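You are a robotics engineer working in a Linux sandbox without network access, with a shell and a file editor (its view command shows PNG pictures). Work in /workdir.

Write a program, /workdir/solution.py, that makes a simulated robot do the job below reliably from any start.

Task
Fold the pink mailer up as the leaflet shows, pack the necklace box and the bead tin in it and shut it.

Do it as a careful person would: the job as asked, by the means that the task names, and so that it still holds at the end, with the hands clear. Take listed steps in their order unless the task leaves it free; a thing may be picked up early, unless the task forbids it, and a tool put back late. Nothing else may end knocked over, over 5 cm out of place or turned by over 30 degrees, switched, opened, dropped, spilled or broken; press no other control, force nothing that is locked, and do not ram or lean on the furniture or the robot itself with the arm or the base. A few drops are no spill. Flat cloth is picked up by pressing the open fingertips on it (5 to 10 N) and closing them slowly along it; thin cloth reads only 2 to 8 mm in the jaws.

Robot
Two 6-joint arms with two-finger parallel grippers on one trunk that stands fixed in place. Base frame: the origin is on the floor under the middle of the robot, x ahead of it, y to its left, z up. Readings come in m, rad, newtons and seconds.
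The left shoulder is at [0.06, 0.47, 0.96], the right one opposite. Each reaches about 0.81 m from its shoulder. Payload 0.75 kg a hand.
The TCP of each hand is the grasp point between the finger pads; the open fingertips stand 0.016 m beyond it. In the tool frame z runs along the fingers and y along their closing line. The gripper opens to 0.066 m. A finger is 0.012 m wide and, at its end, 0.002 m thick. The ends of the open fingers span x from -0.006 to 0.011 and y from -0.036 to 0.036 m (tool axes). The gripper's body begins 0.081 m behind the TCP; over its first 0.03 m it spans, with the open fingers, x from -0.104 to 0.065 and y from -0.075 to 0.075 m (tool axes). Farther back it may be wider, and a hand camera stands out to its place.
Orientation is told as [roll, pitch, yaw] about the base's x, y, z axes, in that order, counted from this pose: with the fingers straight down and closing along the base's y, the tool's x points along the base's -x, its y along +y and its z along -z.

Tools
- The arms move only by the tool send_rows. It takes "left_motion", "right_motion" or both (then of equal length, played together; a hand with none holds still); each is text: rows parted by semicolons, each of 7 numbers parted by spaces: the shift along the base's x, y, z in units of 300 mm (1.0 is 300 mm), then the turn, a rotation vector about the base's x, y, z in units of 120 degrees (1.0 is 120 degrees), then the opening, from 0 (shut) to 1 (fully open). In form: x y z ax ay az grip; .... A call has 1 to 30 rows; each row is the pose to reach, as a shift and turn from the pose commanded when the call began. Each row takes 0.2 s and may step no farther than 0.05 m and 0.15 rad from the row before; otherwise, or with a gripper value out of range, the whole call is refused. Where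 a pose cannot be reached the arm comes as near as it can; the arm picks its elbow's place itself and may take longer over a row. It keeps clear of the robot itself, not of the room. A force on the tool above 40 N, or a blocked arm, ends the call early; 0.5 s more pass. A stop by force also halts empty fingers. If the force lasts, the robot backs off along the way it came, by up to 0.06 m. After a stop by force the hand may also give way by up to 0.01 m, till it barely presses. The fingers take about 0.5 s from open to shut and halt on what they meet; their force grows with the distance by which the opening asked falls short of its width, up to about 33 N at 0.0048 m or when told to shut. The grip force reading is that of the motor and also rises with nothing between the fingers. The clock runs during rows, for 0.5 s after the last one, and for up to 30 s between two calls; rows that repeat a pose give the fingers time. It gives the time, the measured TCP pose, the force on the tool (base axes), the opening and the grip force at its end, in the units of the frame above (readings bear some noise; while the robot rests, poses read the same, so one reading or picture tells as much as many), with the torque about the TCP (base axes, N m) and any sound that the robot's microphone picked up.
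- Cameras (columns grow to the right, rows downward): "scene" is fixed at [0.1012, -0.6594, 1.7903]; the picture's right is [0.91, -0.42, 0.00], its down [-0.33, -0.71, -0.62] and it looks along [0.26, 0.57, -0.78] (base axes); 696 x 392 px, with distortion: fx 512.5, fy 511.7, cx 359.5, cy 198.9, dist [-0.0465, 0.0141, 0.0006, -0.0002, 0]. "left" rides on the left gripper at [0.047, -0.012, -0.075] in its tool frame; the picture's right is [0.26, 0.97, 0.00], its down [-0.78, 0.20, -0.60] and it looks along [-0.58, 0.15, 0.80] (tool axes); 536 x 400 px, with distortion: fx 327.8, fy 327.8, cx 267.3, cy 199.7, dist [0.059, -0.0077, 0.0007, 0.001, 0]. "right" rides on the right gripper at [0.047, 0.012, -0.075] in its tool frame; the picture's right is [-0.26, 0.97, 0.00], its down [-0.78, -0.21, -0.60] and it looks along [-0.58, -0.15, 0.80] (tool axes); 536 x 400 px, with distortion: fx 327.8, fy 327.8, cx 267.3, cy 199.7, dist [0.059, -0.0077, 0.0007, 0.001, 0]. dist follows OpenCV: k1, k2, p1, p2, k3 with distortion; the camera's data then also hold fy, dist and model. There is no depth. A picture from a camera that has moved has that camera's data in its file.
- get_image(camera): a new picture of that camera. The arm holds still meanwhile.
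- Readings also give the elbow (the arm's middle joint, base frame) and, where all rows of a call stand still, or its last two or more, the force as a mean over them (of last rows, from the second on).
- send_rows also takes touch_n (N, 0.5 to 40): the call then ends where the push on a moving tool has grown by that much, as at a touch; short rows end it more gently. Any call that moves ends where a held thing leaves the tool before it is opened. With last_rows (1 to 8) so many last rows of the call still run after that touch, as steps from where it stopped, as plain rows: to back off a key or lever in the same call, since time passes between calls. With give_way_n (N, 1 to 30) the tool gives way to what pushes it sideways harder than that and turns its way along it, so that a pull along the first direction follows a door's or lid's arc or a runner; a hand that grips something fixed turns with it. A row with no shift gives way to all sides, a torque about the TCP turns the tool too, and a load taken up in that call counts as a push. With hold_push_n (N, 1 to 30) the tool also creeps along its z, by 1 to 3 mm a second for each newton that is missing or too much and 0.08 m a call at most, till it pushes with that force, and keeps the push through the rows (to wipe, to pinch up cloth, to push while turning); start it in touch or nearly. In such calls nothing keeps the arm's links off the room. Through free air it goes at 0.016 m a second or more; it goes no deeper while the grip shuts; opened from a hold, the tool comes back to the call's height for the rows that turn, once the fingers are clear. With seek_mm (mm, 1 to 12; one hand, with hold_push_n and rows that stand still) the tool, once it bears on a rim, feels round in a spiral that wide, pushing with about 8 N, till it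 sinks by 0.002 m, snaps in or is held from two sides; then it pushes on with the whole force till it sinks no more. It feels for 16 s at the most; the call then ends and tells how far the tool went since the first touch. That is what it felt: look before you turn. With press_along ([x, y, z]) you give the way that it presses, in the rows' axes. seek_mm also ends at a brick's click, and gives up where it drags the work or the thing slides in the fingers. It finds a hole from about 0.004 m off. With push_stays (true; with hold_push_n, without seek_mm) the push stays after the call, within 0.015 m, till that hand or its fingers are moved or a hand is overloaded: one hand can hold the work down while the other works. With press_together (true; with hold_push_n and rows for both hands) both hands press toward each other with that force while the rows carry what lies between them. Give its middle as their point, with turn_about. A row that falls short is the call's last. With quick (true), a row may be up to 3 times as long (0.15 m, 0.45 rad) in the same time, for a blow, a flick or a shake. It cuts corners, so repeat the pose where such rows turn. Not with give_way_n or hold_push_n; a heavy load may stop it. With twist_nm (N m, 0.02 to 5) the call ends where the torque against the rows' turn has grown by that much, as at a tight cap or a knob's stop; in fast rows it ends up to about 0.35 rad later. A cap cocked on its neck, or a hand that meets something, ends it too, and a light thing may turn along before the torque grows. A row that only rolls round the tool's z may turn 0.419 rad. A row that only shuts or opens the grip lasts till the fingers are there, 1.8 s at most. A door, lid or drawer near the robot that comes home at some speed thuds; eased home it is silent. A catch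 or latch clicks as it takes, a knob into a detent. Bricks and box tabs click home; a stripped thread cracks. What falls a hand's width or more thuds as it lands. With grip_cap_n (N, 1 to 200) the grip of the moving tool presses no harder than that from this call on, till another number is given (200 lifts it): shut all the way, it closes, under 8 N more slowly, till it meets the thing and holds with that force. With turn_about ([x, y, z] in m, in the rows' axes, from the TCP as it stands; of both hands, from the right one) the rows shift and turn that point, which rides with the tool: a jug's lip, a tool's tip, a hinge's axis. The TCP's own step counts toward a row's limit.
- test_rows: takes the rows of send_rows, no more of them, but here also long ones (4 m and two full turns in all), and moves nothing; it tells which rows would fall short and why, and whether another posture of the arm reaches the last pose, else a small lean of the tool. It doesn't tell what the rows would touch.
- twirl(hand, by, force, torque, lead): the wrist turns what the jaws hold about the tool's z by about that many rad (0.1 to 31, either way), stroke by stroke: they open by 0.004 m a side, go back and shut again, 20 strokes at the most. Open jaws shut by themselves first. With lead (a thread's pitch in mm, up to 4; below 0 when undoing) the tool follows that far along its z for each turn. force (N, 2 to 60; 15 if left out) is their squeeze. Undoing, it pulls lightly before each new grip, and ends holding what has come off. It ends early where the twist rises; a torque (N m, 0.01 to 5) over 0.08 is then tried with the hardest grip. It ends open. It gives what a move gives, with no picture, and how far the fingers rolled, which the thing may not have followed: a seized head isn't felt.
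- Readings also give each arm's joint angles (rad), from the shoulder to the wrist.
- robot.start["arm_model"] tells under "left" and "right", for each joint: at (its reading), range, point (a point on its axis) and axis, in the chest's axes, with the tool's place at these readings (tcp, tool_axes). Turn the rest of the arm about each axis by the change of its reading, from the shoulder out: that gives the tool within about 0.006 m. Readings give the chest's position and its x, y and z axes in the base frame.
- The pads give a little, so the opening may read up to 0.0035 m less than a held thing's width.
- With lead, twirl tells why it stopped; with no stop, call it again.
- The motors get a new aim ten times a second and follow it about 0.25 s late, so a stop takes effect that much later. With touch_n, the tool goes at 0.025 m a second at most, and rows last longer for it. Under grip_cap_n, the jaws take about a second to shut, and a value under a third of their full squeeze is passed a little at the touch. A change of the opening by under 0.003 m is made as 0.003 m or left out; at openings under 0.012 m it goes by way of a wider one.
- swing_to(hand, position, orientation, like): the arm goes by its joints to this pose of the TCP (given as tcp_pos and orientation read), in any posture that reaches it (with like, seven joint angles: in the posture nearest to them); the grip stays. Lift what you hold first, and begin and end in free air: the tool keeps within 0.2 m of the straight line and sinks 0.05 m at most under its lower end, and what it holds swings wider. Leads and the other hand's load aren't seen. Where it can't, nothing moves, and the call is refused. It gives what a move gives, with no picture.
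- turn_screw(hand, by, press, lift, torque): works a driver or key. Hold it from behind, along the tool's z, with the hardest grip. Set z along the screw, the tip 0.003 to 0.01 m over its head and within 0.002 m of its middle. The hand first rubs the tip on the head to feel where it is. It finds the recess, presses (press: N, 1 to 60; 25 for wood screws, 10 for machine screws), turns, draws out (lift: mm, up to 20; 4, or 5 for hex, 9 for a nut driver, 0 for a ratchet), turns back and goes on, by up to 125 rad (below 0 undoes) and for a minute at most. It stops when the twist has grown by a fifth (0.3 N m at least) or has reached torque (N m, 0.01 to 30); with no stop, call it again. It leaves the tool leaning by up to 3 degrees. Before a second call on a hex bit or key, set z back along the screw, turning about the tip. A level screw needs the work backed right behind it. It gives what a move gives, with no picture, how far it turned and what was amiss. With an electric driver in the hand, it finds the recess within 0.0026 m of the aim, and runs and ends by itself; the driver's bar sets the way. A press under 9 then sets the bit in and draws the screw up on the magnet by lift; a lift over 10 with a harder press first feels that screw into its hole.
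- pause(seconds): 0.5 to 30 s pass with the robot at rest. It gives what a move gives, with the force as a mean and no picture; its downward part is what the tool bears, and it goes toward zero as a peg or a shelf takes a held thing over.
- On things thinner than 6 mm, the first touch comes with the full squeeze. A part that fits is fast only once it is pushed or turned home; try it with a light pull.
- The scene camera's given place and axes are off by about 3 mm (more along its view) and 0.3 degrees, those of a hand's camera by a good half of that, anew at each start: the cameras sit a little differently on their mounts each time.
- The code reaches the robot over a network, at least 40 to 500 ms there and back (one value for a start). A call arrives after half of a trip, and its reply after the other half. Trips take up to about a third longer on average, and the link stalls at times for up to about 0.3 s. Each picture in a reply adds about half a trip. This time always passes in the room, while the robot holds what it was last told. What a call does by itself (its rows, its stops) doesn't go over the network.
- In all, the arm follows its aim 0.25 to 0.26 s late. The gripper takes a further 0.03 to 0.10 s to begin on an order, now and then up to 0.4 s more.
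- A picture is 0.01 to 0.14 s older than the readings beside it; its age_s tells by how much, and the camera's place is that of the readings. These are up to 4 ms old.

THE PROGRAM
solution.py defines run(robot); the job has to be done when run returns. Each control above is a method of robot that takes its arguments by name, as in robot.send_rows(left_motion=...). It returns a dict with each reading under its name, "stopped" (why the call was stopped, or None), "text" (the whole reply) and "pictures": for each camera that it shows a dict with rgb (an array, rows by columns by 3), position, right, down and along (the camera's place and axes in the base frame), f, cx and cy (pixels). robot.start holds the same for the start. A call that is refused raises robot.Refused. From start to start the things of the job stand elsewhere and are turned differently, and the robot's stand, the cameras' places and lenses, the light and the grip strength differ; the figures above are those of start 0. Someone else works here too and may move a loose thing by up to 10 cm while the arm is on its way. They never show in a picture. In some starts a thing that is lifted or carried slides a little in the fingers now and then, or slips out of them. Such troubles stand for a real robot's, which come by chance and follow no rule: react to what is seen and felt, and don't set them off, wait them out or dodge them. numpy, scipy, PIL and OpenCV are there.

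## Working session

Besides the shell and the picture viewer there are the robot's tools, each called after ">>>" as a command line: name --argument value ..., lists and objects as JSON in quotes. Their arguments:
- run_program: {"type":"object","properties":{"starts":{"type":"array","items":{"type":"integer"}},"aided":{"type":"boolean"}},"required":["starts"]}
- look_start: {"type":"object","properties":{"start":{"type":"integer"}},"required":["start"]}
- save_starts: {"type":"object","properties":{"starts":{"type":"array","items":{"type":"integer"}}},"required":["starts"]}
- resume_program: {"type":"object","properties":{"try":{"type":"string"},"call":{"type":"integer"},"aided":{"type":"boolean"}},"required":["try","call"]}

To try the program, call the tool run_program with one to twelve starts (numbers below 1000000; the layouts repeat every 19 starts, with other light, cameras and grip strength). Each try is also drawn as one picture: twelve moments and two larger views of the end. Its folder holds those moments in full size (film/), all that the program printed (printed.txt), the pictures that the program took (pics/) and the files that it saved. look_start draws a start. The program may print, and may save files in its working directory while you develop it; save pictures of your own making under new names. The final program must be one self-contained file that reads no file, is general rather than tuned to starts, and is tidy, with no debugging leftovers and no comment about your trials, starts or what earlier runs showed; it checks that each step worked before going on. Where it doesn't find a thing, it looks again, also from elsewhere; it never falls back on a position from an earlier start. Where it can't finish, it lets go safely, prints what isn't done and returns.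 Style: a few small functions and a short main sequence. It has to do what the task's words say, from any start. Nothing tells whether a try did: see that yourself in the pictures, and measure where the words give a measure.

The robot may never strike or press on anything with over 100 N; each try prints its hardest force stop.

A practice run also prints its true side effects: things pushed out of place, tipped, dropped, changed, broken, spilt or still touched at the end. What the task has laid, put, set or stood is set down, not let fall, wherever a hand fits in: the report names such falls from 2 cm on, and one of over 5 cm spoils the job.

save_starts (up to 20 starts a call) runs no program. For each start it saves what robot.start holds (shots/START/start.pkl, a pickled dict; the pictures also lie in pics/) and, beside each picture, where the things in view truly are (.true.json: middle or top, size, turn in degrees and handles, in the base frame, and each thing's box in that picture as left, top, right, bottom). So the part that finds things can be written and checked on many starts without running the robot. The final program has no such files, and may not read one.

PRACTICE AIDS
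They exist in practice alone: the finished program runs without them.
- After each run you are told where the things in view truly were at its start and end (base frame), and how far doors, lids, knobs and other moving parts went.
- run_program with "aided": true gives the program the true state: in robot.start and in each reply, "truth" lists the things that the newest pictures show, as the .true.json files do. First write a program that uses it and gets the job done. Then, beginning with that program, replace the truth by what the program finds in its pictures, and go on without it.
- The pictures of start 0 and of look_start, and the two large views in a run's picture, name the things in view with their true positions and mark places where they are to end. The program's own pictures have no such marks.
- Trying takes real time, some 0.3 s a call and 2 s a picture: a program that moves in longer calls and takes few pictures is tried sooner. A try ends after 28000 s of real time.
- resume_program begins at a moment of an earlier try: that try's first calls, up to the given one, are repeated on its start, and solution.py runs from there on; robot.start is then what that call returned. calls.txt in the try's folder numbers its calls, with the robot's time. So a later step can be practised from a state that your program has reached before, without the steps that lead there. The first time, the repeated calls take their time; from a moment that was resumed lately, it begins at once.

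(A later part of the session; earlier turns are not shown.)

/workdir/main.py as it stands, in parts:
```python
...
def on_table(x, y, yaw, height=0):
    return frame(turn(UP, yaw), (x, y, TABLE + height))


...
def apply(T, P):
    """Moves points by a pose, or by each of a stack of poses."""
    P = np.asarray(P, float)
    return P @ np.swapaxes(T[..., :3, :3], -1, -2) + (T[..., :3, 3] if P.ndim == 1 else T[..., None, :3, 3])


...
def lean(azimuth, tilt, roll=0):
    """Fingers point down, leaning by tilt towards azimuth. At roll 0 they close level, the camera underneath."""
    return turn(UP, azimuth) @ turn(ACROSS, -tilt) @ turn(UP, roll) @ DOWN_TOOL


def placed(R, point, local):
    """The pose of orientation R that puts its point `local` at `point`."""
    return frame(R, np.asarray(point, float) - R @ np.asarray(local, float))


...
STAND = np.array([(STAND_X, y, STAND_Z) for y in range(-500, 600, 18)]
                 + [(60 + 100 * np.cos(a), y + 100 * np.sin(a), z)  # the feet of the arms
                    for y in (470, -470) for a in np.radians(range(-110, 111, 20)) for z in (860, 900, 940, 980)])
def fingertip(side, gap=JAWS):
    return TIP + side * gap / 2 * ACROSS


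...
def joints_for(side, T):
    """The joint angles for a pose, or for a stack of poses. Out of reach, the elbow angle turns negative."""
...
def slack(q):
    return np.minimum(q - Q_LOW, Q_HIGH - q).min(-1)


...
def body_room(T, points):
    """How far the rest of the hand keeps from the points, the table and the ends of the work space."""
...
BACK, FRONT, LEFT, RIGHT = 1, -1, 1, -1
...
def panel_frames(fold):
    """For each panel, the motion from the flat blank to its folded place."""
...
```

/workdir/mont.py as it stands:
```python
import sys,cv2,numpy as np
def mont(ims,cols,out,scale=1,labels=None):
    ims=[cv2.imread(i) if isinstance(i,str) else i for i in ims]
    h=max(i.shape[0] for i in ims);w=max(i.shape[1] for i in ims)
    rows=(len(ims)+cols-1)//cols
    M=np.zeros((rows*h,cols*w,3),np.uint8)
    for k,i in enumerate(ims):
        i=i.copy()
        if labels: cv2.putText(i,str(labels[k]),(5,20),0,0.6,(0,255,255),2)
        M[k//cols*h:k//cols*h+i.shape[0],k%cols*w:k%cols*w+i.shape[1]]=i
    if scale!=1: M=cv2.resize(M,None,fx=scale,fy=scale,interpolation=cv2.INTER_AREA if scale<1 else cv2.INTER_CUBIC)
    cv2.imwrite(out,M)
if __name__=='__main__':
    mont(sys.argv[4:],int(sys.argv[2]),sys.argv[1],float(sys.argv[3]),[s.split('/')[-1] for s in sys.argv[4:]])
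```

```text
truly, parts that move: pink mailer back wall turns from 90 (shut) to 0 (open) degrees: -0 at the start, -0 to 144.2 on the way, 91.2 at the end; pink mailer right back ear turns from 90 (shut) to 0 (open) degrees: 0 at the start, -18.8 to 159.2 on the way, 89.6 at the end; pink mailer lid turns from 90 (shut) to 0 (open) degrees: -0 at the start, -5.3 to 91 on the way, 91 at the end; pink mailer right outer wall turns from 90 (shut) to 0 (open) degrees: 0 at the start, -5.2 to 90.4 on the way, 89.6 at the end; pink mailer right lid wing turns from 90 (shut) to 0 (open) degrees: 0 at the start, 0 to 155.1 on the way, 92.4 at the end; pink mailer right wall top turns from 90 (shut) to 0 (open) degrees: 0 at the start, -0.2 to 99.1 on the way, 87.1 at the end; pink mailer left back ear turns from 90 (shut) to 0 (open) degrees: 0 at the start, -50.2 to 149.6 on the way, 89.6 at the end; pink mailer left lid wing turns from 90 (shut) to 0 (open) degrees: 0 at the start, -27 to 156.2 on the way, 93 at the end
The mailer is folded, packed and shut.

start 439765: the program ran to its end; ended at 2305 s after 942 calls; force stops 0; side effects: none; picture: runs/081_start439765/film.png
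truly, at the start (base frame, m): pink mailer middle [0.315, 0.112, 0.741], turned -89.0 degrees; necklace box middle [0.33, -0.316, 0.758], turned 129.0 degrees; pink mailer inside top [0.319, 0.112, 0.743], turned -89.0 degrees; bead tin middle [0.415, -0.257, 0.757], turned -55.0 degrees; pink mailer back wall middle [0.408, 0.114, 0.741], turned to -0.0 degrees (shut 90.0, open 0.0); blue bead board middle [0.362, -0.294, 0.744], turned 125.0 degrees; pink mailer right outer wall middle [0.317, -0.018, 0.741], turned to 0.0 degrees (shut 90.0, open 0.0); pink mailer right back ear middle [0.409, -0.008, 0.741], turned to 0.0 degrees (shut 90.0, open 0.0); pink mailer right wall top middle [0.318, -0.052, 0.741], turned to 0.0 degrees (shut 90.0, open 0.0); pink mailer front wall middle [0.222, 0.11, 0.741], turned to 0.0 degrees (shut 90.0, open 0.0); pink mailer right front ear middle [0.226, -0.012, 0.741], turned to -0.0 degrees (shut 90.0, open 0.0); pink mailer right inner wall middle [0.319, -0.087, 0.741], turned to 0.0 degrees (shut 90.0, open 0.0); pink mailer lid middle [0.499, 0.116, 0.741], turned to -0.0 degrees (shut 90.0, open 0.0); pink mailer right lid wing middle [0.502, 0.006, 0.741], turned to 0.0 degrees (shut 90.0, open 0.0); pink mailer left outer wall middle [0.312, 0.242, 0.741], turned to 0.0 degrees (shut 90.0, open 0.0); pink mailer left back ear middle [0.404, 0.237, 0.741], turned to 0.0 degrees (shut 90.0, open 0.0)
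truly, at the end (base frame, m): blue bead board middle [0.362, -0.294, 0.744], turned 125.0 degrees; pink mailer right wall top middle [0.361, -0.009, 0.805], turned to 86.9 degrees (shut 90.0, open 0.0); pink mailer right front ear middle [0.329, -0.021, 0.772], turned to 89.5 degrees (shut 90.0, open 0.0); pink mailer right outer wall middle [0.362, -0.012, 0.773], turned to 89.6 degrees (shut 90.0, open 0.0); pink mailer right lid wing middle [0.358, -0.001, 0.779], turned to 90.0 degrees (shut 90.0, open 0.0); pink mailer right inner wall middle [0.359, -0.005, 0.774], turned to 92.4 degrees (shut 90.0, open 0.0); pink mailer left wall top middle [0.293, 0.169, 0.804], turned to 92.3 degrees (shut 90.0, open 0.0); pink mailer left outer wall middle [0.292, 0.172, 0.773], turned to 89.6 degrees (shut 90.0, open 0.0); pink mailer left inner wall middle [0.294, 0.166, 0.773], turned to 87.0 degrees (shut 90.0, open 0.0); pink mailer left lid wing middle [0.296, 0.16, 0.779], turned to 93.5 degrees (shut 90.0, open 0.0); pink mailer left front ear middle [0.261, 0.157, 0.772], turned to 89.5 degrees (shut 90.0, open 0.0); pink mailer front wall middle [0.269, 0.058, 0.773], turned to 89.2 degrees (shut 90.0, open 0.0); pink mailer tuck flap middle [0.272, 0.059, 0.772], turned to 88.6 degrees (shut 90.0, open 0.0); pink mailer lid middle [0.327, 0.08, 0.802], turned to 91.0 degrees (shut 90.0, open 0.0); pink mailer back wall middle [0.384, 0.102, 0.773], turned to 91.2 degrees (shut 90.0, open 0.0); teal t-shirt middle [0.63, -0.387, 0.772], its own corners (two of the hem, then the upper outer ends) [[0.634, -0.466, 0.741], [0.626, -0.394, 0.741], [0.728, -0.338, 0.741], [0.553, -0.442, 0.741]], the middle of its top edge [0.652, -0.303, 0.745], 20% lying open
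truly, parts that move: pink mailer back wall turns from 90 (shut) to 0 (open) degrees: -0 at the start, -0 to 145.3 on the way, 91.2 at the end; pink mailer right outer wall turns from 90 (shut) to 0 (open) degrees: 0 at the start, -5 to 90.4 on the way, 89.6 at the end; pink mailer right back ear turns from 90 (shut) to 0 (open) degrees: 0 at the start, -21.7 to 160.2 on the way, 89.6 at the end; pink mailer right wall top turns from 90 (shut) to 0 (open) degrees: 0 at the start, -0.2 to 98.4 on the way, 86.9 at the end; pink mailer front wall turns from 90 (shut) to 0 (open) degrees: 0 at the start, -0.8 to 151.6 on the way, 89.2 at the end; pink mailer right front ear turns from 90 (shut) to 0 (open) degrees: -0 at the start, -41.7 to 147.4 on the way, 89.5 at the end; pink mailer right inner wall turns from 90 (shut) to 0 (open) degrees: 0 at the start, 0 to 107.2 on the way, 92.4 at the end; pink mailer lid turns from 90 (shut) to 0 (open) degrees: -0 at the start, -5 to 91 on the way, 91 at the end
The mailer is folded, packed and shut.

start 159861: the program ran to its end; ended at 1991 s after 953 calls; force stops 0; side effects: none; picture: runs/081_start159861/film.png
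truly, at the start (base frame, m): pink mailer middle [0.342, 0.22, 0.741], turned -84.0 degrees; necklace box middle [0.402, -0.172, 0.758], turned 28.0 degrees; pink mailer inside top [0.346, 0.22, 0.743], turned -84.0 degrees; bead tin middle [0.445, -0.267, 0.757], turned -156.0 degrees; pink mailer back wall middle [0.434, 0.23, 0.741], turned to -0.0 degrees (shut 90.0, open 0.0); pink mailer right outer wall middle [0.356, 0.091, 0.741], turned to 0.0 degrees (shut 90.0, open 0.0); pink mailer front wall middle [0.25, 0.21, 0.741], turned to 0.0 degrees (shut 90.0, open 0.0); pink mailer right back ear middle [0.446, 0.108, 0.741], turned to 0.0 degrees (shut 90.0, open 0.0); pink mailer right wall top middle [0.359, 0.056, 0.741], turned to 0.0 degrees (shut 90.0, open 0.0); pink mailer right front ear middle [0.264, 0.088, 0.741], turned to -0.0 degrees (shut 90.0, open 0.0); pink mailer left outer wall middle [0.328, 0.349, 0.741], turned to 0.0 degrees (shut 90.0, open 0.0); pink mailer left back ear middle [0.42, 0.352, 0.741], turned to 0.0 degrees (shut 90.0, open 0.0); pink mailer lid middle [0.525, 0.24, 0.741], turned to 0.0 degrees (shut 90.0, open 0.0); pink mailer right inner wall middle [0.363, 0.022, 0.741], turned to 0.0 degrees (shut 90.0, open 0.0); pink mailer left front ear middle [0.237, 0.332, 0.741], turned to -0.0 degrees (shut 90.0, open 0.0); pink mailer right lid wing middle [0.538, 0.13, 0.741], turned to 0.0 degrees (shut 90.0, open 0.0)
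truly, at the end (base frame, m): pink mailer middle [0.325, 0.089, 0.741], turned -68.0 degrees; blue bead board middle [0.419, -0.209, 0.744], turned 24.0 degrees; pink mailer right wall top middle [0.359, 0.0, 0.805], turned to 85.4 degrees (shut 90.0, open 0.0); pink mailer right outer wall middle [0.361, -0.003, 0.773], turned to 89.6 degrees (shut 90.0, open 0.0); pink mailer left wall top middle [0.29, 0.177, 0.804], turned to 91.5 degrees (shut 90.0, open 0.0); pink mailer right inner wall middle [0.358, 0.004, 0.774], turned to 93.9 degrees (shut 90.0, open 0.0); pink mailer right lid wing middle [0.356, 0.009, 0.779], turned to 91.8 degrees (shut 90.0, open 0.0); pink mailer left outer wall middle [0.288, 0.18, 0.773], turned to 89.6 degrees (shut 90.0, open 0.0); pink mailer left inner wall middle [0.291, 0.174, 0.773], turned to 87.9 degrees (shut 90.0, open 0.0); pink mailer left lid wing middle [0.293, 0.168, 0.779], turned to 94.5 degrees (shut 90.0, open 0.0); pink mailer front wall middle [0.267, 0.066, 0.773], turned to 89.2 degrees (shut 90.0, open 0.0); pink mailer tuck flap middle [0.27, 0.067, 0.772], turned to 88.6 degrees (shut 90.0, open 0.0); pink mailer lid middle [0.325, 0.089, 0.802], turned to 91.0 degrees (shut 90.0, open 0.0); pink mailer back wall middle [0.381, 0.111, 0.773], turned to 91.2 degrees (shut 90.0, open 0.0); teal t-shirt middle [0.63, -0.337, 0.772], its own corners (two of the hem, then the upper outer ends) [[0.634, -0.416, 0.741], [0.626, -0.344, 0.741], [0.728, -0.288, 0.741], [0.553, -0.392, 0.741]], the middle of its top edge [0.652, -0.253, 0.745], 20% lying open
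truly, parts that move: pink mailer back wall turns from 90 (shut) to 0 (open) degrees: -0 at the start, -0.1 to 147 on the way, 91.2 at the end; pink mailer right outer wall turns from 90 (shut) to 0 (open) degrees: 0 at the start, -4.1 to 90.4 on the way, 89.6 at the end; pink mailer front wall turns from 90 (shut) to 0 (open) degrees: 0 at the start, -0.3 to 150.6 on the way, 89.2 at the end; pink mailer right back ear turns from 90 (shut) to 0 (open) degrees: 0 at the start, -26.3 to 157.1 on the way, 89.6 at the end; pink mailer right wall top turns from 90 (shut) to 0 (open) degrees: 0 at the start, -0.2 to 99.1 on the way, 85.4 at the end; pink mailer right front ear turns from 90 (shut) to 0 (open) degrees: -0 at the start, -37.6 to 144.5 on the way, 89.5 at the end; pink mailer left outer wall turns from 90 (shut) to 0 (open) degrees: 0 at the start, -0.6 to 90.4 on the way, 89.6 at the end; pink mailer left back ear turns from 90 (shut) to 0 (open) degrees: 0 at the start, -53.8 to 151.9 on the way, 89.6 at the end
The mailer is folded, packed and shut.

start 114567: the program ran to its end; ended at 2107 s after 931 calls; force stops 0; side effects: none; picture: runs/081_start114567/film.png
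truly, at the start (base frame, m): pink mailer middle [0.334, 0.113, 0.741], turned -93.0 degrees; necklace box middle [0.4, -0.348, 0.758], turned -141.0 degrees; pink mailer inside top [0.338, 0.113, 0.743], turned -93.0 degrees; bead tin middle [0.341, -0.262, 0.757], turned 35.0 degrees; pink mailer back wall middle [0.427, 0.109, 0.741], turned to -0.0 degrees (shut 90.0, open 0.0); pink mailer front wall middle [0.241, 0.117, 0.741], turned to 0.0 degrees (shut 90.0, open 0.0); pink mailer right outer wall middle [0.328, -0.017, 0.741], turned to 0.0 degrees (shut 90.0, open 0.0); pink mailer left outer wall middle [0.339, 0.243, 0.741], turned to 0.0 degrees (shut 90.0, open 0.0); pink mailer right back ear middle [0.42, -0.013, 0.741], turned to 0.0 degrees (shut 90.0, open 0.0); pink mailer right front ear middle [0.236, -0.005, 0.741], turned to -0.0 degrees (shut 90.0, open 0.0); blue bead board middle [0.377, -0.315, 0.744], turned -145.0 degrees; pink mailer left back ear middle [0.431, 0.231, 0.741], turned to 0.0 degrees (shut 90.0, open 0.0); pink mailer right wall top middle [0.326, -0.051, 0.741], turned to 0.0 degrees (shut 90.0, open 0.0); pink mailer left front ear middle [0.247, 0.24, 0.741], turned to -0.0 degrees (shut 90.0, open 0.0); pink mailer left wall top middle [0.341, 0.278, 0.741], turned to 0.0 degrees (shut 90.0, open 0.0); pink mailer lid middle [0.518, 0.105, 0.741], turned to -0.0 degrees (shut 90.0, open 0.0)
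truly, at the end (base frame, m): blue bead board middle [0.377, -0.315, 0.744], turned -145.0 degrees; pink mailer right wall top middle [0.371, -0.002, 0.805], turned to 86.2 degrees (shut 90.0, open 0.0); pink mailer left wall top middle [0.301, 0.175, 0.804], turned to 91.4 degrees (shut 90.0, open 0.0); pink mailer right outer wall middle [0.373, -0.005, 0.773], turned to 89.6 degrees (shut 90.0, open 0.0); pink mailer right inner wall middle [0.37, 0.002, 0.774], turned to 93.1 degrees (shut 90.0, open 0.0); pink mailer right lid wing middle [0.369, 0.006, 0.779], turned to 90.5 degrees (shut 90.0, open 0.0); pink mailer left outer wall middle [0.3, 0.178, 0.773], turned to 89.6 degrees (shut 90.0, open 0.0); pink mailer left inner wall middle [0.303, 0.171, 0.773], turned to 87.9 degrees (shut 90.0, open 0.0); pink mailer left lid wing middle [0.305, 0.166, 0.779], turned to 94.6 degrees (shut 90.0, open 0.0); pink mailer front wall middle [0.279, 0.064, 0.773], turned to 89.2 degrees (shut 90.0, open 0.0); pink mailer tuck flap middle [0.282, 0.065, 0.772], turned to 88.6 degrees (shut 90.0, open 0.0); pink mailer lid middle [0.337, 0.087, 0.802], turned to 91.0 degrees (shut 90.0, open 0.0); pink mailer back wall middle [0.393, 0.109, 0.773], turned to 91.2 degrees (shut 90.0, open 0.0); teal t-shirt middle [0.63, -0.387, 0.772], its own corners (two of the hem, then the upper outer ends) [[0.635, -0.466, 0.741], [0.626, -0.394, 0.741], [0.728, -0.337, 0.741], [0.553, -0.442, 0.741]], the middle of its top edge [0.652, -0.303, 0.745], 20% lying open
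truly, parts that move: pink mailer back wall turns from 90 (shut) to 0 (open) degrees: -0 at the start, -0.1 to 144.8 on the way, 91.2 at the end; pink mailer front wall turns from 90 (shut) to 0 (open) degrees: 0 at the start, -0.3 to 152.6 on the way, 89.2 at the end; pink mailer right outer wall turns from 90 (shut) to 0 (open) degrees: 0 at the start, -3.4 to 90.4 on the way, 89.6 at the end; pink mailer left outer wall turns from 90 (shut) to 0 (open) degrees: 0 at the start, -0.4 to 90.4 on the way, 89.6 at the end; pink mailer right back ear turns from 90 (shut) to 0 (open) degrees: 0 at the start, -20.3 to 158.7 on the way, 89.7 at the end; pink mailer right front ear turns from 90 (shut) to 0 (open) degrees: -0 at the start, -45.6 to 149.6 on the way, 89.5 at the end; pink mailer left back ear turns from 90 (shut) to 0 (open) degrees: 0 at the start, -49.6 to 148.2 on the way, 89.6 at the end; pink mailer right wall top turns from 90 (shut) to 0 (open) degrees: 0 at the start, -0.2 to 98.8 on the way, 86.2 at the end
The mailer is folded, packed and shut.

start 295278: the program ran to its end; ended at 2234 s after 885 calls; force stops 0; side effects: none; picture: runs/081_start295278/film.png
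truly, at the start (base frame, m): pink mailer middle [0.323, 0.196, 0.741], turned -70.0 degrees; necklace box middle [0.39, -0.205, 0.758], turned -62.0 degrees; pink mailer inside top [0.327, 0.197, 0.743], turned -70.0 degrees; bead tin middle [0.295, -0.248, 0.757], turned 114.0 degrees; blue bead board middle [0.353, -0.222, 0.744], turned -66.0 degrees; pink mailer right inner wall middle [0.39, 0.008, 0.741], turned to 0.0 degrees (shut 90.0, open 0.0); pink mailer right outer wall middle [0.367, 0.073, 0.741], turned to 0.0 degrees (shut 90.0, open 0.0); pink mailer right wall top middle [0.379, 0.04, 0.741], turned to 0.0 degrees (shut 90.0, open 0.0); pink mailer front wall middle [0.236, 0.165, 0.741], turned to 0.0 degrees (shut 90.0, open 0.0); pink mailer right front ear middle [0.278, 0.05, 0.741], turned to -0.0 degrees (shut 90.0, open 0.0); pink mailer back wall middle [0.411, 0.227, 0.741], turned to -0.0 degrees (shut 90.0, open 0.0); pink mailer right back ear middle [0.451, 0.111, 0.741], turned to 0.0 degrees (shut 90.0, open 0.0); pink mailer left outer wall middle [0.28, 0.318, 0.741], turned to 0.0 degrees (shut 90.0, open 0.0); pink mailer left front ear middle [0.196, 0.28, 0.741], turned to -0.0 degrees (shut 90.0, open 0.0); pink mailer left back ear middle [0.369, 0.342, 0.741], turned to 0.0 degrees (shut 90.0, open 0.0); pink mailer lid middle [0.497, 0.258, 0.741], turned to -0.0 degrees (shut 90.0, open 0.0)
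truly, at the end (base frame, m): blue bead board middle [0.353, -0.222, 0.744], turned -66.0 degrees; pink mailer right wall top middle [0.358, -0.011, 0.804], turned to 91.2 degrees (shut 90.0, open 0.0); pink mailer right outer wall middle [0.359, -0.014, 0.773], turned to 89.6 degrees (shut 90.0, open 0.0); pink mailer right inner wall middle [0.356, -0.007, 0.773], turned to 88.1 degrees (shut 90.0, open 0.0); pink mailer right lid wing middle [0.355, -0.002, 0.779], turned to 92.5 degrees (shut 90.0, open 0.0); pink mailer left wall top middle [0.295, 0.169, 0.805], turned to 89.0 degrees (shut 90.0, open 0.0); pink mailer left outer wall middle [0.294, 0.172, 0.773], turned to 89.6 degrees (shut 90.0, open 0.0); pink mailer left inner wall middle [0.297, 0.165, 0.774], turned to 90.3 degrees (shut 90.0, open 0.0); pink mailer left lid wing middle [0.299, 0.16, 0.779], turned to 94.8 degrees (shut 90.0, open 0.0); pink mailer front wall middle [0.268, 0.059, 0.773], turned to 89.2 degrees (shut 90.0, open 0.0); pink mailer tuck flap middle [0.271, 0.06, 0.772], turned to 88.6 degrees (shut 90.0, open 0.0); pink mailer lid middle [0.327, 0.079, 0.802], turned to 91.0 degrees (shut 90.0, open 0.0); pink mailer back wall middle [0.384, 0.099, 0.773], turned to 91.2 degrees (shut 90.0, open 0.0); teal t-shirt middle [0.63, -0.337, 0.772], its own corners (two of the hem, then the upper outer ends) [[0.634, -0.416, 0.741], [0.626, -0.344, 0.741], [0.728, -0.288, 0.741], [0.553, -0.392, 0.741]], the middle of its top edge [0.652, -0.253, 0.745], 20% lying open
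truly, parts that move: pink mailer right inner wall turns from 90 (shut) to 0 (open) degrees: 0 at the start, 0 to 100.5 on the way, 88.1 at the end; pink mailer right outer wall turns from 90 (shut) to 0 (open) degrees: 0 at the start, -3.2 to 90.4 on the way, 89.6 at the end; pink mailer right wall top turns from 90 (shut) to 0 (open) degrees: 0 at the start, -0.2 to 98.3 on the way, 91.2 at the end; pink mailer front wall turns from 90 (shut) to 0 (open) degrees: 0 at the start, -0.8 to 151.5 on the way, 89.2 at the end; pink mailer right front ear turns from 90 (shut) to 0 (open) degrees: -0 at the start, -41.5 to 150.5 on the way, 89.5 at the end; pink mailer back wall turns from 90 (shut) to 0 (open) degrees: -0 at the start, -0 to 146.9 on the way, 91.2 at the end; pink mailer right back ear turns from 90 (shut) to 0 (open) degrees: 0 at the start, -26.1 to 155.5 on the way, 89.6 at the end; pink mailer left outer wall turns from 90 (shut) to 0 (open) degrees: 0 at the start, -0.6 to 90.4 on the way, 89.6 at the end
The mailer is folded, packed and shut.

start 939337: the program ran to its end; ended at 2284 s after 955 calls; force stops 0; side effects: none; picture: runs/081_start939337/film.png
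truly, at the start (base frame, m): pink mailer middle [0.445, 0.271, 0.741], turned -69.0 degrees; necklace box middle [0.559, -0.135, 0.758], turned -74.0 degrees; pink mailer inside top [0.449, 0.273, 0.743], turned -69.0 degrees; bead tin middle [0.457, -0.157, 0.757], turned 102.0 degrees; pink mailer front wall middle [0.359, 0.239, 0.741], turned to 0.0 degrees (shut 90.0, open 0.0); pink mailer left front ear middle [0.316, 0.354, 0.741], turned to -0.0 degrees (shut 90.0, open 0.0); pink mailer left outer wall middle [0.4, 0.393, 0.741], turned to 0.0 degrees (shut 90.0, open 0.0); pink mailer left wall top middle [0.387, 0.426, 0.741], turned to 0.0 degrees (shut 90.0, open 0.0); pink mailer left inner wall middle [0.375, 0.458, 0.741], turned to 0.0 degrees (shut 90.0, open 0.0); pink mailer right front ear middle [0.403, 0.125, 0.741], turned to -0.0 degrees (shut 90.0, open 0.0); pink mailer left back ear middle [0.488, 0.418, 0.741], turned to 0.0 degrees (shut 90.0, open 0.0); pink mailer back wall middle [0.533, 0.304, 0.741], turned to -0.0 degrees (shut 90.0, open 0.0); pink mailer right outer wall middle [0.491, 0.15, 0.741], turned to 0.0 degrees (shut 90.0, open 0.0); pink mailer right wall top middle [0.504, 0.117, 0.741], turned to 0.0 degrees (shut 90.0, open 0.0); pink mailer right back ear middle [0.574, 0.189, 0.741], turned to 0.0 degrees (shut 90.0, open 0.0); pink mailer right inner wall middle [0.516, 0.085, 0.741], turned to 0.0 degrees (shut 90.0, open 0.0)
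truly, at the end (base frame, m): pink mailer right wall top middle [0.368, -0.006, 0.805], turned to 87.1 degrees (shut 90.0, open 0.0); pink mailer right outer wall middle [0.369, -0.009, 0.773], turned to 89.6 degrees (shut 90.0, open 0.0); pink mailer right inner wall middle [0.367, -0.002, 0.774], turned to 92.3 degrees (shut 90.0, open 0.0); pink mailer right lid wing middle [0.365, 0.003, 0.779], turned to 92.9 degrees (shut 90.0, open 0.0); pink mailer left wall top middle [0.298, 0.171, 0.804], turned to 91.4 degrees (shut 90.0, open 0.0); blue bead board middle [0.52, -0.144, 0.744], turned -78.0 degrees; pink mailer left outer wall middle [0.297, 0.174, 0.773], turned to 89.6 degrees (shut 90.0, open 0.0); pink mailer left inner wall middle [0.299, 0.168, 0.773], turned to 88.0 degrees (shut 90.0, open 0.0); pink mailer left lid wing middle [0.302, 0.162, 0.779], turned to 95.4 degrees (shut 90.0, open 0.0); pink mailer front wall middle [0.275, 0.06, 0.773], turned to 89.2 degrees (shut 90.0, open 0.0); pink mailer tuck flap middle [0.278, 0.061, 0.772], turned to 88.6 degrees (shut 90.0, open 0.0); pink mailer lid middle [0.333, 0.083, 0.802], turned to 91.0 degrees (shut 90.0, open 0.0); pink mailer back wall middle [0.389, 0.105, 0.773], turned to 91.2 degrees (shut 90.0, open 0.0)
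truly, parts that move: pink mailer front wall turns from 90 (shut) to 0 (open) degrees: 0 at the start, -0.4 to 152.8 on the way, 89.2 at the end; pink mailer left front ear turns from 90 (shut) to 0 (open) degrees: -0 at the start, -54.2 to 158.4 on the way, 89.5 at the end; pink mailer left outer wall turns from 90 (shut) to 0 (open) degrees: 0 at the start, -0.2 to 90.4 on the way, 89.6 at the end; pink mailer left wall top turns from 90 (shut) to 0 (open) degrees: 0 at the start, 0 to 98.5 on the way, 91.4 at the end; pink mailer left inner wall turns from 90 (shut) to 0 (open) degrees: 0 at the start, 0 to 109.7 on the way, 88 at the end; pink mailer right front ear turns from 90 (shut) to 0 (open) degrees: -0 at the start, -46.3 to 138.5 on the way, 89.5 at the end; pink mailer left back ear turns from 90 (shut) to 0 (open) degrees: 0 at the start, -52 to 151 on the way, 89.6 at the end; pink mailer back wall turns from 90 (shut) to 0 (open) degrees: -0 at the start, -0.2 to 146.7 on the way, 91.2 at the end
The mailer is folded, packed and shut.

start 844280: the program ran to its end; ended at 2046 s after 914 calls; force stops 0; side effects: none; picture: runs/081_start844280/film.png
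truly, at the start (base frame, m): pink mailer middle [0.445, 0.271, 0.741], turned -69.0 degrees; necklace box middle [0.559, -0.135, 0.758], turned -74.0 degrees; pink mailer inside top [0.449, 0.273, 0.743], turned -69.0 degrees; bead tin middle [0.457, -0.157, 0.757], turned 102.0 degrees; pink mailer left front ear middle [0.316, 0.354, 0.741], turned to -0.0 degrees (shut 90.0, open 0.0); pink mailer left outer wall middle [0.4, 0.393, 0.741], turned to 0.0 degrees (shut 90.0, open 0.0); pink mailer front wall middle [0.359, 0.239, 0.741], turned to 0.0 degrees (shut 90.0, open 0.0); pink mailer left wall top middle [0.387, 0.426, 0.741], turned to 0.0 degrees (shut 90.0, open 0.0); pink mailer left inner wall middle [0.375, 0.458, 0.741], turned to 0.0 degrees (shut 90.0, open 0.0); pink mailer left back ear middle [0.488, 0.418, 0.741], turned to 0.0 degrees (shut 90.0, open 0.0); pink mailer back wall middle [0.533, 0.304, 0.741], turned to -0.0 degrees (shut 90.0, open 0.0); pink mailer right front ear middle [0.403, 0.125, 0.741], turned to -0.0 degrees (shut 90.0, open 0.0); pink mailer right outer wall middle [0.491, 0.15, 0.741], turned to 0.0 degrees (shut 90.0, open 0.0); pink mailer left lid wing middle [0.58, 0.44, 0.741], turned to 0.0 degrees (shut 90.0, open 0.0); pink mailer right back ear middle [0.574, 0.189, 0.741], turned to 0.0 degrees (shut 90.0, open 0.0); pink mailer right wall top middle [0.504, 0.117, 0.741], turned to 0.0 degrees (shut 90.0, open 0.0)
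truly, at the end (base frame, m): pink mailer middle [0.332, 0.083, 0.741], turned -69.0 degrees; pink mailer right wall top middle [0.366, -0.006, 0.805], turned to 86.1 degrees (shut 90.0, open 0.0); pink mailer right outer wall middle [0.367, -0.009, 0.773], turned to 89.6 degrees (shut 90.0, open 0.0); pink mailer left wall top middle [0.298, 0.172, 0.805], turned to 90.3 degrees (shut 90.0, open 0.0); pink mailer right inner wall middle [0.365, -0.002, 0.774], turned to 93.3 degrees (shut 90.0, open 0.0); pink mailer right lid wing middle [0.363, 0.003, 0.779], turned to 92.2 degrees (shut 90.0, open 0.0); pink mailer left outer wall middle [0.296, 0.175, 0.773], turned to 89.6 degrees (shut 90.0, open 0.0); blue bead board middle [0.52, -0.144, 0.744], turned -78.0 degrees; pink mailer left inner wall middle [0.299, 0.168, 0.773], turned to 89.1 degrees (shut 90.0, open 0.0); pink mailer left lid wing middle [0.301, 0.162, 0.779], turned to 94.9 degrees (shut 90.0, open 0.0); pink mailer front wall middle [0.274, 0.061, 0.773], turned to 89.2 degrees (shut 90.0, open 0.0); pink mailer tuck flap middle [0.277, 0.062, 0.772], turned to 88.6 degrees (shut 90.0, open 0.0); pink mailer lid middle [0.332, 0.083, 0.802], turned to 91.0 degrees (shut 90.0, open 0.0); pink mailer back wall middle [0.389, 0.105, 0.773], turned to 91.2 degrees (shut 90.0, open 0.0)
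truly, parts that move: pink mailer left front ear turns from 90 (shut) to 0 (open) degrees: -0 at the start, -52.3 to 151.6 on the way, 89.5 at the end; pink mailer left outer wall turns from 90 (shut) to 0 (open) degrees: 0 at the start, -0.7 to 90.4 on the way, 89.6 at the end; pink mailer front wall turns from 90 (shut) to 0 (open) degrees: 0 at the start, -0.6 to 151.5 on the way, 89.2 at the end; pink mailer left wall top turns from 90 (shut) to 0 (open) degrees: 0 at the start, 0 to 99.1 on the way, 90.3 at the end; pink mailer left inner wall turns from 90 (shut) to 0 (open) degrees: 0 at the start, 0 to 110.1 on the way, 89.1 at the end; pink mailer left back ear turns from 90 (shut) to 0 (open) degrees: 0 at the start, -51.6 to 152.4 on the way, 89.6 at the end; pink mailer back wall turns from 90 (shut) to 0 (open) degrees: -0 at the start, -0 to 146.9 on the way, 91.2 at the end; pink mailer right front ear turns from 90 (shut) to 0 (open) degrees: -0 at the start, -41.3 to 147.6 on the way, 89.5 at the end
The mailer is folded, packed and shut.

start 699543: the program ran to its end; ended at 2134 s after 1003 calls; force stops 1, the hardest at 40 N; side effects: none; picture: runs/081_start699543/film.png
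truly, at the start (base frame, m): pink mailer middle [0.448, 0.229, 0.741], turned -57.0 degrees; necklace box middle [0.509, -0.102, 0.758], turned -93.0 degrees; pink mailer inside top [0.452, 0.232, 0.743], turned -57.0 degrees; bead tin middle [0.406, -0.09, 0.757], turned 83.0 degrees; pink mailer left back ear middle [0.458, 0.382, 0.741], turned to 0.0 degrees (shut 90.0, open 0.0); pink mailer left lid wing middle [0.543, 0.423, 0.741], turned to 0.0 degrees (shut 90.0, open 0.0); pink mailer left outer wall middle [0.377, 0.338, 0.741], turned to 0.0 degrees (shut 90.0, open 0.0); pink mailer left wall top middle [0.358, 0.367, 0.741], turned to 0.0 degrees (shut 90.0, open 0.0); blue bead board middle [0.469, -0.098, 0.744], turned -97.0 degrees; pink mailer left inner wall middle [0.34, 0.396, 0.741], turned to 0.0 degrees (shut 90.0, open 0.0); pink mailer back wall middle [0.527, 0.28, 0.741], turned to -0.0 degrees (shut 90.0, open 0.0); pink mailer right front ear middle [0.438, 0.077, 0.741], turned to -0.0 degrees (shut 90.0, open 0.0); pink mailer lid middle [0.603, 0.33, 0.741], turned to -0.0 degrees (shut 90.0, open 0.0); pink mailer left front ear middle [0.305, 0.282, 0.741], turned to -0.0 degrees (shut 90.0, open 0.0); pink mailer tuck flap middle [0.676, 0.378, 0.741], turned to -0.0 degrees (shut 90.0, open 0.0); pink mailer front wall middle [0.371, 0.179, 0.741], turned to 0.0 degrees (shut 90.0, open 0.0)
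truly, at the end (base frame, m): pink mailer left wall top middle [0.286, 0.18, 0.804], turned to 90.7 degrees (shut 90.0, open 0.0); pink mailer right wall top middle [0.361, 0.005, 0.805], turned to 87.2 degrees (shut 90.0, open 0.0); pink mailer left outer wall middle [0.285, 0.184, 0.773], turned to 89.6 degrees (shut 90.0, open 0.0); pink mailer right outer wall middle [0.362, 0.002, 0.773], turned to 89.6 degrees (shut 90.0, open 0.0); blue bead board middle [0.469, -0.098, 0.744], turned -97.0 degrees; pink mailer right inner wall middle [0.359, 0.009, 0.774], turned to 92.1 degrees (shut 90.0, open 0.0); pink mailer left inner wall middle [0.288, 0.177, 0.773], turned to 88.6 degrees (shut 90.0, open 0.0); pink mailer right lid wing middle [0.357, 0.013, 0.779], turned to 91.7 degrees (shut 90.0, open 0.0); pink mailer left lid wing middle [0.291, 0.171, 0.779], turned to 95.8 degrees (shut 90.0, open 0.0); pink mailer front wall middle [0.267, 0.069, 0.773], turned to 89.2 degrees (shut 90.0, open 0.0); pink mailer tuck flap middle [0.269, 0.07, 0.772], turned to 88.6 degrees (shut 90.0, open 0.0); pink mailer lid middle [0.324, 0.093, 0.802], turned to 91.0 degrees (shut 90.0, open 0.0); pink mailer back wall middle [0.38, 0.117, 0.773], turned to 91.2 degrees (shut 90.0, open 0.0)
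truly, parts that move: pink mailer left back ear turns from 90 (shut) to 0 (open) degrees: 0 at the start, -53 to 151.8 on the way, 89.6 at the end; pink mailer left lid wing turns from 90 (shut) to 0 (open) degrees: 0 at the start, -26.2 to 161.1 on the way, 95.8 at the end; pink mailer left outer wall turns from 90 (shut) to 0 (open) degrees: 0 at the start, -0.6 to 90.4 on the way, 89.6 at the end; pink mailer left wall top turns from 90 (shut) to 0 (open) degrees: 0 at the start, 0 to 98.4 on the way, 90.7 at the end; pink mailer left inner wall turns from 90 (shut) to 0 (open) degrees: 0 at the start, 0 to 109.7 on the way, 88.6 at the end; pink mailer back wall turns from 90 (shut) to 0 (open) degrees: -0 at the start, -0.3 to 146.3 on the way, 91.2 at the end; pink mailer right front ear turns from 90 (shut) to 0 (open) degrees: -0 at the start, -36.2 to 144.5 on the way, 89.5 at the end; pink mailer lid turns from 90 (shut) to 0 (open) degrees: -0 at the start, -5.1 to 91 on the way, 91 at the end
The mailer is folded, packed and shut.

start 578658: the program ran to its end; ended at 1115 s after 556 calls; force stops 0; side effects: none; picture: runs/081_start578658/film.png
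truly, at the start (base frame, m): pink mailer middle [0.346, 0.279, 0.741], turned -72.0 degrees; necklace box middle [0.443, -0.03, 0.758], turned -57.0 degrees; pink mailer inside top [0.35, 0.28, 0.743], turned -72.0 degrees; bead tin middle [0.352, -0.08, 0.757], turned 119.0 degrees; pink mailer left back ear middle [0.395, 0.424, 0.741], turned to 0.0 degrees (shut 90.0, open 0.0); pink mailer left lid wing middle [0.488, 0.442, 0.741], turned to 0.0 degrees (shut 90.0, open 0.0); blue bead board middle [0.408, -0.049, 0.744], turned -61.0 degrees; pink mailer left outer wall middle [0.306, 0.402, 0.741], turned to 0.0 degrees (shut 90.0, open 0.0); pink mailer back wall middle [0.435, 0.308, 0.741], turned to -0.0 degrees (shut 90.0, open 0.0); pink mailer left wall top middle [0.295, 0.435, 0.741], turned to 0.0 degrees (shut 90.0, open 0.0); pink mailer lid middle [0.522, 0.336, 0.741], turned to -0.0 degrees (shut 90.0, open 0.0); pink mailer left inner wall middle [0.284, 0.468, 0.741], turned to 0.0 degrees (shut 90.0, open 0.0); pink mailer right inner wall middle [0.409, 0.089, 0.741], turned to 0.0 degrees (shut 90.0, open 0.0); pink mailer right wall top middle [0.398, 0.122, 0.741], turned to 0.0 degrees (shut 90.0, open 0.0); pink mailer right front ear middle [0.298, 0.134, 0.741], turned to -0.0 degrees (shut 90.0, open 0.0); pink mailer right outer wall middle [0.387, 0.155, 0.741], turned to 0.0 degrees (shut 90.0, open 0.0)
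truly, at the end (base frame, m): pink mailer middle [0.307, 0.27, 0.741], turned -88.0 degrees; necklace box middle [0.443, -0.03, 0.758], turned -57.0 degrees; bead tin middle [0.352, -0.08, 0.757], turned 119.0 degrees; pink mailer left lid wing middle [0.369, 0.382, 0.865], turned to 0.2 degrees (shut 90.0, open 0.0); pink mailer left wall top middle [0.304, 0.365, 0.804], turned to 92.4 degrees (shut 90.0, open 0.0); pink mailer tuck flap middle [0.375, 0.272, 0.952], turned to 0.0 degrees (shut 90.0, open 0.0); pink mailer left outer wall middle [0.304, 0.369, 0.773], turned to 89.6 degrees (shut 90.0, open 0.0); pink mailer left inner wall middle [0.304, 0.362, 0.773], turned to 86.9 degrees (shut 90.0, open 0.0); pink mailer lid middle [0.372, 0.272, 0.864], turned to -0.0 degrees (shut 90.0, open 0.0); pink mailer left front ear middle [0.269, 0.364, 0.773], turned to 89.5 degrees (shut 90.0, open 0.0); pink mailer front wall middle [0.244, 0.268, 0.773], turned to 88.2 degrees (shut 90.0, open 0.0); pink mailer back wall middle [0.369, 0.272, 0.773], turned to 88.1 degrees (shut 90.0, open 0.0); pink mailer right lid wing middle [0.375, 0.162, 0.865], turned to 0.5 degrees (shut 90.0, open 0.0); blue bead board middle [0.408, -0.049, 0.744], turned -61.0 degrees; pink mailer right outer wall middle [0.31, 0.14, 0.742], turned to 0.1 degrees (shut 90.0, open 0.0); pink mailer right inner wall middle [0.312, 0.071, 0.742], turned to 0.1 degrees (shut 90.0, open 0.0)
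truly, parts that move: pink mailer left back ear turns from 90 (shut) to 0 (open) degrees: 0 at the start, -49.5 to 149.2 on the way, 89.5 at the end; pink mailer left lid wing turns from 90 (shut) to 0 (open) degrees: 0 at the start, 0 to 0.2 on the way, 0.2 at the end; pink mailer left outer wall turns from 90 (shut) to 0 (open) degrees: 0 at the start, -0.1 to 90.5 on the way, 89.6 at the end; pink mailer back wall turns from 90 (shut) to 0 (open) degrees: -0 at the start, -0.1 to 145.4 on the way, 88.1 at the end; pink mailer left wall top turns from 90 (shut) to 0 (open) degrees: 0 at the start, 0 to 97.5 on the way, 92.4 at the end; pink mailer lid turns from 90 (shut) to 0 (open) degrees: -0 at the start, -0 to -0 on the way, -0 at the end; pink mailer left inner wall turns from 90 (shut) to 0 (open) degrees: 0 at the start, 0 to 110.3 on the way, 86.9 at the end; pink mailer right inner wall turns from 90 (shut) to 0 (open) degrees: 0 at the start, 0 to 2.2 on the way, 0.1 at the end
Stopped: the right_front_ear is not drawn in. Not done: the right side, packing, the flap and the wings, shutting the lid.

start 511706: the program ran to its end; ended at 2270 s after 931 calls; force stops 0; side effects: none; picture: runs/081_start511706/film.png
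truly, at the start (base frame, m): pink mailer middle [0.361, 0.235, 0.741], turned -94.0 degrees; necklace box middle [0.425, -0.119, 0.758], turned -70.0 degrees; pink mailer inside top [0.365, 0.235, 0.743], turned -94.0 degrees; bead tin middle [0.325, -0.148, 0.757], turned 106.0 degrees; blue bead board middle [0.387, -0.13, 0.744], turned -74.0 degrees; pink mailer right inner wall middle [0.348, 0.037, 0.741], turned to 0.0 degrees (shut 90.0, open 0.0); pink mailer right wall top middle [0.351, 0.071, 0.741], turned to 0.0 degrees (shut 90.0, open 0.0); pink mailer right outer wall middle [0.353, 0.106, 0.741], turned to 0.0 degrees (shut 90.0, open 0.0); pink mailer front wall middle [0.269, 0.242, 0.741], turned to 0.0 degrees (shut 90.0, open 0.0); pink mailer back wall middle [0.454, 0.229, 0.741], turned to -0.0 degrees (shut 90.0, open 0.0); pink mailer right back ear middle [0.445, 0.107, 0.741], turned to 0.0 degrees (shut 90.0, open 0.0); pink mailer left outer wall middle [0.37, 0.365, 0.741], turned to 0.0 degrees (shut 90.0, open 0.0); pink mailer left front ear middle [0.278, 0.364, 0.741], turned to -0.0 degrees (shut 90.0, open 0.0); pink mailer left back ear middle [0.461, 0.352, 0.741], turned to 0.0 degrees (shut 90.0, open 0.0); pink mailer left wall top middle [0.372, 0.4, 0.741], turned to 0.0 degrees (shut 90.0, open 0.0); pink mailer lid middle [0.546, 0.223, 0.741], turned to -0.0 degrees (shut 90.0, open 0.0)
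truly, at the end (base frame, m): blue bead board middle [0.387, -0.13, 0.744], turned -74.0 degrees; pink mailer right wall top middle [0.359, 0.004, 0.805], turned to 85.3 degrees (shut 90.0, open 0.0); pink mailer left wall top middle [0.291, 0.182, 0.804], turned to 91.6 degrees (shut 90.0, open 0.0); pink mailer right outer wall middle [0.361, 0.001, 0.773], turned to 89.6 degrees (shut 90.0, open 0.0); pink mailer right inner wall middle [0.358, 0.008, 0.774], turned to 94.0 degrees (shut 90.0, open 0.0); pink mailer right lid wing middle [0.357, 0.012, 0.779], turned to 91.1 degrees (shut 90.0, open 0.0); pink mailer left outer wall middle [0.289, 0.185, 0.773], turned to 89.6 degrees (shut 90.0, open 0.0); pink mailer left inner wall middle [0.292, 0.178, 0.773], turned to 87.8 degrees (shut 90.0, open 0.0); pink mailer left lid wing middle [0.294, 0.172, 0.779], turned to 95.3 degrees (shut 90.0, open 0.0); pink mailer front wall middle [0.267, 0.07, 0.773], turned to 89.2 degrees (shut 90.0, open 0.0); pink mailer tuck flap middle [0.27, 0.072, 0.772], turned to 88.6 degrees (shut 90.0, open 0.0); pink mailer lid middle [0.325, 0.093, 0.802], turned to 91.0 degrees (shut 90.0, open 0.0); pink mailer back wall middle [0.382, 0.115, 0.773], turned to 91.2 degrees (shut 90.0, open 0.0); teal t-shirt middle [0.63, -0.287, 0.772], its own corners (two of the hem, then the upper outer ends) [[0.634, -0.366, 0.741], [0.626, -0.294, 0.741], [0.728, -0.238, 0.741], [0.553, -0.342, 0.741]], the middle of its top edge [0.652, -0.203, 0.745], 20% lying open
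truly, parts that move: pink mailer right inner wall turns from 90 (shut) to 0 (open) degrees: 0 at the start, 0 to 110.7 on the way, 94 at the end; pink mailer right wall top turns from 90 (shut) to 0 (open) degrees: 0 at the start, -0.2 to 98.6 on the way, 85.3 at the end; pink mailer right outer wall turns from 90 (shut) to 0 (open) degrees: 0 at the start, -5.1 to 90.4 on the way, 89.6 at the end; pink mailer front wall turns from 90 (shut) to 0 (open) degrees: 0 at the start, -0.7 to 149.5 on the way, 89.2 at the end; pink mailer back wall turns from 90 (shut) to 0 (open) degrees: -0 at the start, -0.5 to 147.3 on the way, 91.2 at the end; pink mailer right back ear turns from 90 (shut) to 0 (open) degrees: 0 at the start, -27.6 to 155.1 on the way, 89.6 at the end; pink mailer left outer wall turns from 90 (shut) to 0 (open) degrees: 0 at the start, -0.3 to 90.4 on the way, 89.6 at the end; pink mailer left front ear turns from 90 (shut) to 0 (open) degrees: -0 at the start, -52.2 to 157.3 on the way, 89.5 at the end
The mailer is folded, packed and shut.
```

```bash
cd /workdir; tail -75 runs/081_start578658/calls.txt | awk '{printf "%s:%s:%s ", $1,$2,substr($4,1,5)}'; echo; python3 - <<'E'
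import glob,os
from mont import mont
P=sorted((int(os.path.basename(p).split('_')[0]),p) for p in glob.glob('runs/081_start578658/pics/*.png'))[-8:]
mont([p for n,p in P],4,'v/a.png',0.62,[os.path.basename(p) for n,p in P])
E
```

```text
482:1007.5:get_i 483:1011.9:send_ 484:1012.7:send_ 485:1013.5:send_ 486:1014.2:send_ 487:1015.0:send_ 488:1015.8:send_ 489:1016.5:send_ 490:1017.8:send_ 491:1019.4:send_ 492:1024.9:send_ 493:1025.6:send_ 494:1026.4:send_ 495:1027.2:swing 496:1027.9:send_ 497:1028.7:send_ 498:1029.5:send_ 499:1030.2:send_ 500:1030.3:get_i 501:1034.7:send_ 502:1035.4:send_ 503:1036.2:send_ 504:1037.0:send_ 505:1037.0:get_i 506:1042.5:send_ 507:1043.3:send_ 508:1044.0:send_ 509:1044.8:send_ 510:1045.8:send_ 511:1046.5:send_ 512:1047.3:send_ 513:1048.1:send_ 514:1049.4:send_ 515:1050.9:send_ 516:1056.4:send_ 517:1057.2:send_ 518:1058.0:send_ 519:1058.8:swing 520:1059.5:send_ 521:1059.6:get_i 522:1064.0:send_ 523:1064.8:send_ 524:1064.9:get_i 525:1068.8:send_ 526:1069.6:send_ 527:1070.4:send_ 528:1071.1:send_ 529:1071.9:send_ 530:1072.6:send_ 531:1073.4:send_ 532:1074.2:send_ 533:1075.5:send_ 534:1077.0:send_ 535:1082.5:send_ 536:1083.3:send_ 537:1084.1:send_ 538:1084.9:send_ 539:1085.6:swing 540:1086.4:send_ 541:1086.5:get_i 542:1091.0:send_ 543:1091.7:send_ 544:1092.5:send_ 545:1092.5:get_i 546:1094.6:send_ 547:1096.2:send_ 548:1099.7:send_ 549:1100.5:send_ 550:1101.2:send_ 551:1102.0:send_ 552:1108.8:send_ 553:1112.4:send_ 554:1113.1:send_ 555:1113.9:send_ 556:1114.6:send_ 
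```

View /workdir/v/a.png

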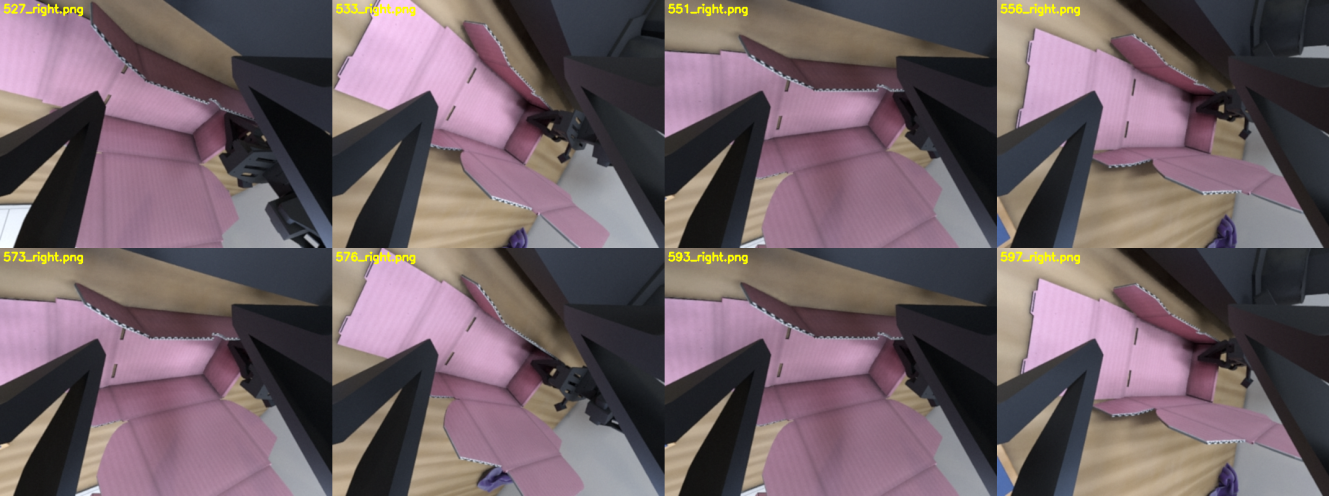

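```bash
cd /workdir; cat > solution.py <<'E'
def run(robot):
    print({k: robot.start[k] for k in ("right_tcp_pos", "right_orientation", "right_joint angles")})
    print(robot.start["text"][-400:])
    for name, d in (("in and down", (0, 48, -23)), ("same, 15 mm further out", (15, 48, -23)), ("same, 30 mm further out", (30, 48, -23))):
        rows = ";".join(" ".join(f"{t * x / 300:.5f}" for x in d) + " 0 0 0 1" for t in (0.25, 0.5, 0.75, 1))
        print(name, "->", robot.test_rows(right_motion=rows)["text"][:500])
E
python3 - <<'E'
from main import *
np.set_printoptions(precision=2,suppress=True)
for place in ((307,270,2),(300,130,12),(310,274,2),(320,274,2),(300,235,8)):
  for ear in (-15,-30):
    M=on_table(*place);end,side=FRONT,RIGHT
    R = max((lean(-90 * side, 40, roll) for roll in (6, -6)), key=lambda R: R[0, 1] * R[2, 1] * end)
    anchor = -np.sign(R[0, 1]) * end
    u = max(15, end * apply(panel_frames(dict(front=88,right_front_ear=ear))['right_front_ear'], (106 * end, 152 * side, 0))[0] - 56) * end
    T=np.array([M @ placed(R, (u, v * side, z), fingertip(anchor)) for v, z in ((180, 35), (165, 20), (132, 12), (132, 1))])
    print(place,ear,round(u),slack(joints_for(side,T)),body_room(T,STAND))
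E
```

```text
(307, 270, 2) -15 -23 [0.27 0.26 0.28 0.25] [3.25 2.73 1.58 1.58]
(307, 270, 2) -30 -37 [0.24 0.24 0.27 0.26] [  2.29 -10.86 -12.01 -12.01]
(300, 130, 12) -15 -23 [0.46 0.44 0.41 0.41] [36.68 31.87 26.09 25.88]
(300, 130, 12) -30 -37 [0.45 0.43 0.4  0.39] [25.47 20.65 14.77 14.66]
(310, 274, 2) -15 -23 [0.27 0.27 0.26 0.24] [6.05 5.73 4.58 4.58]
(310, 274, 2) -30 -37 [0.25 0.25 0.28 0.25] [ 1.41 -7.86 -9.01 -9.01]
(320, 274, 2) -15 -23 [0.29 0.29 0.25 0.23] [16.01 15.73 14.53 14.58]
(320, 274, 2) -30 -37 [0.27 0.26 0.27 0.24] [2.49 2.14 0.99 0.99]
(300, 235, 8) -15 -23 [0.36 0.35 0.35 0.32] [22.13 19.81 15.58 15.25]
(300, 235, 8) -30 -37 [0.34 0.32 0.33 0.32] [9.67 7.35 3.05 2.79]
```

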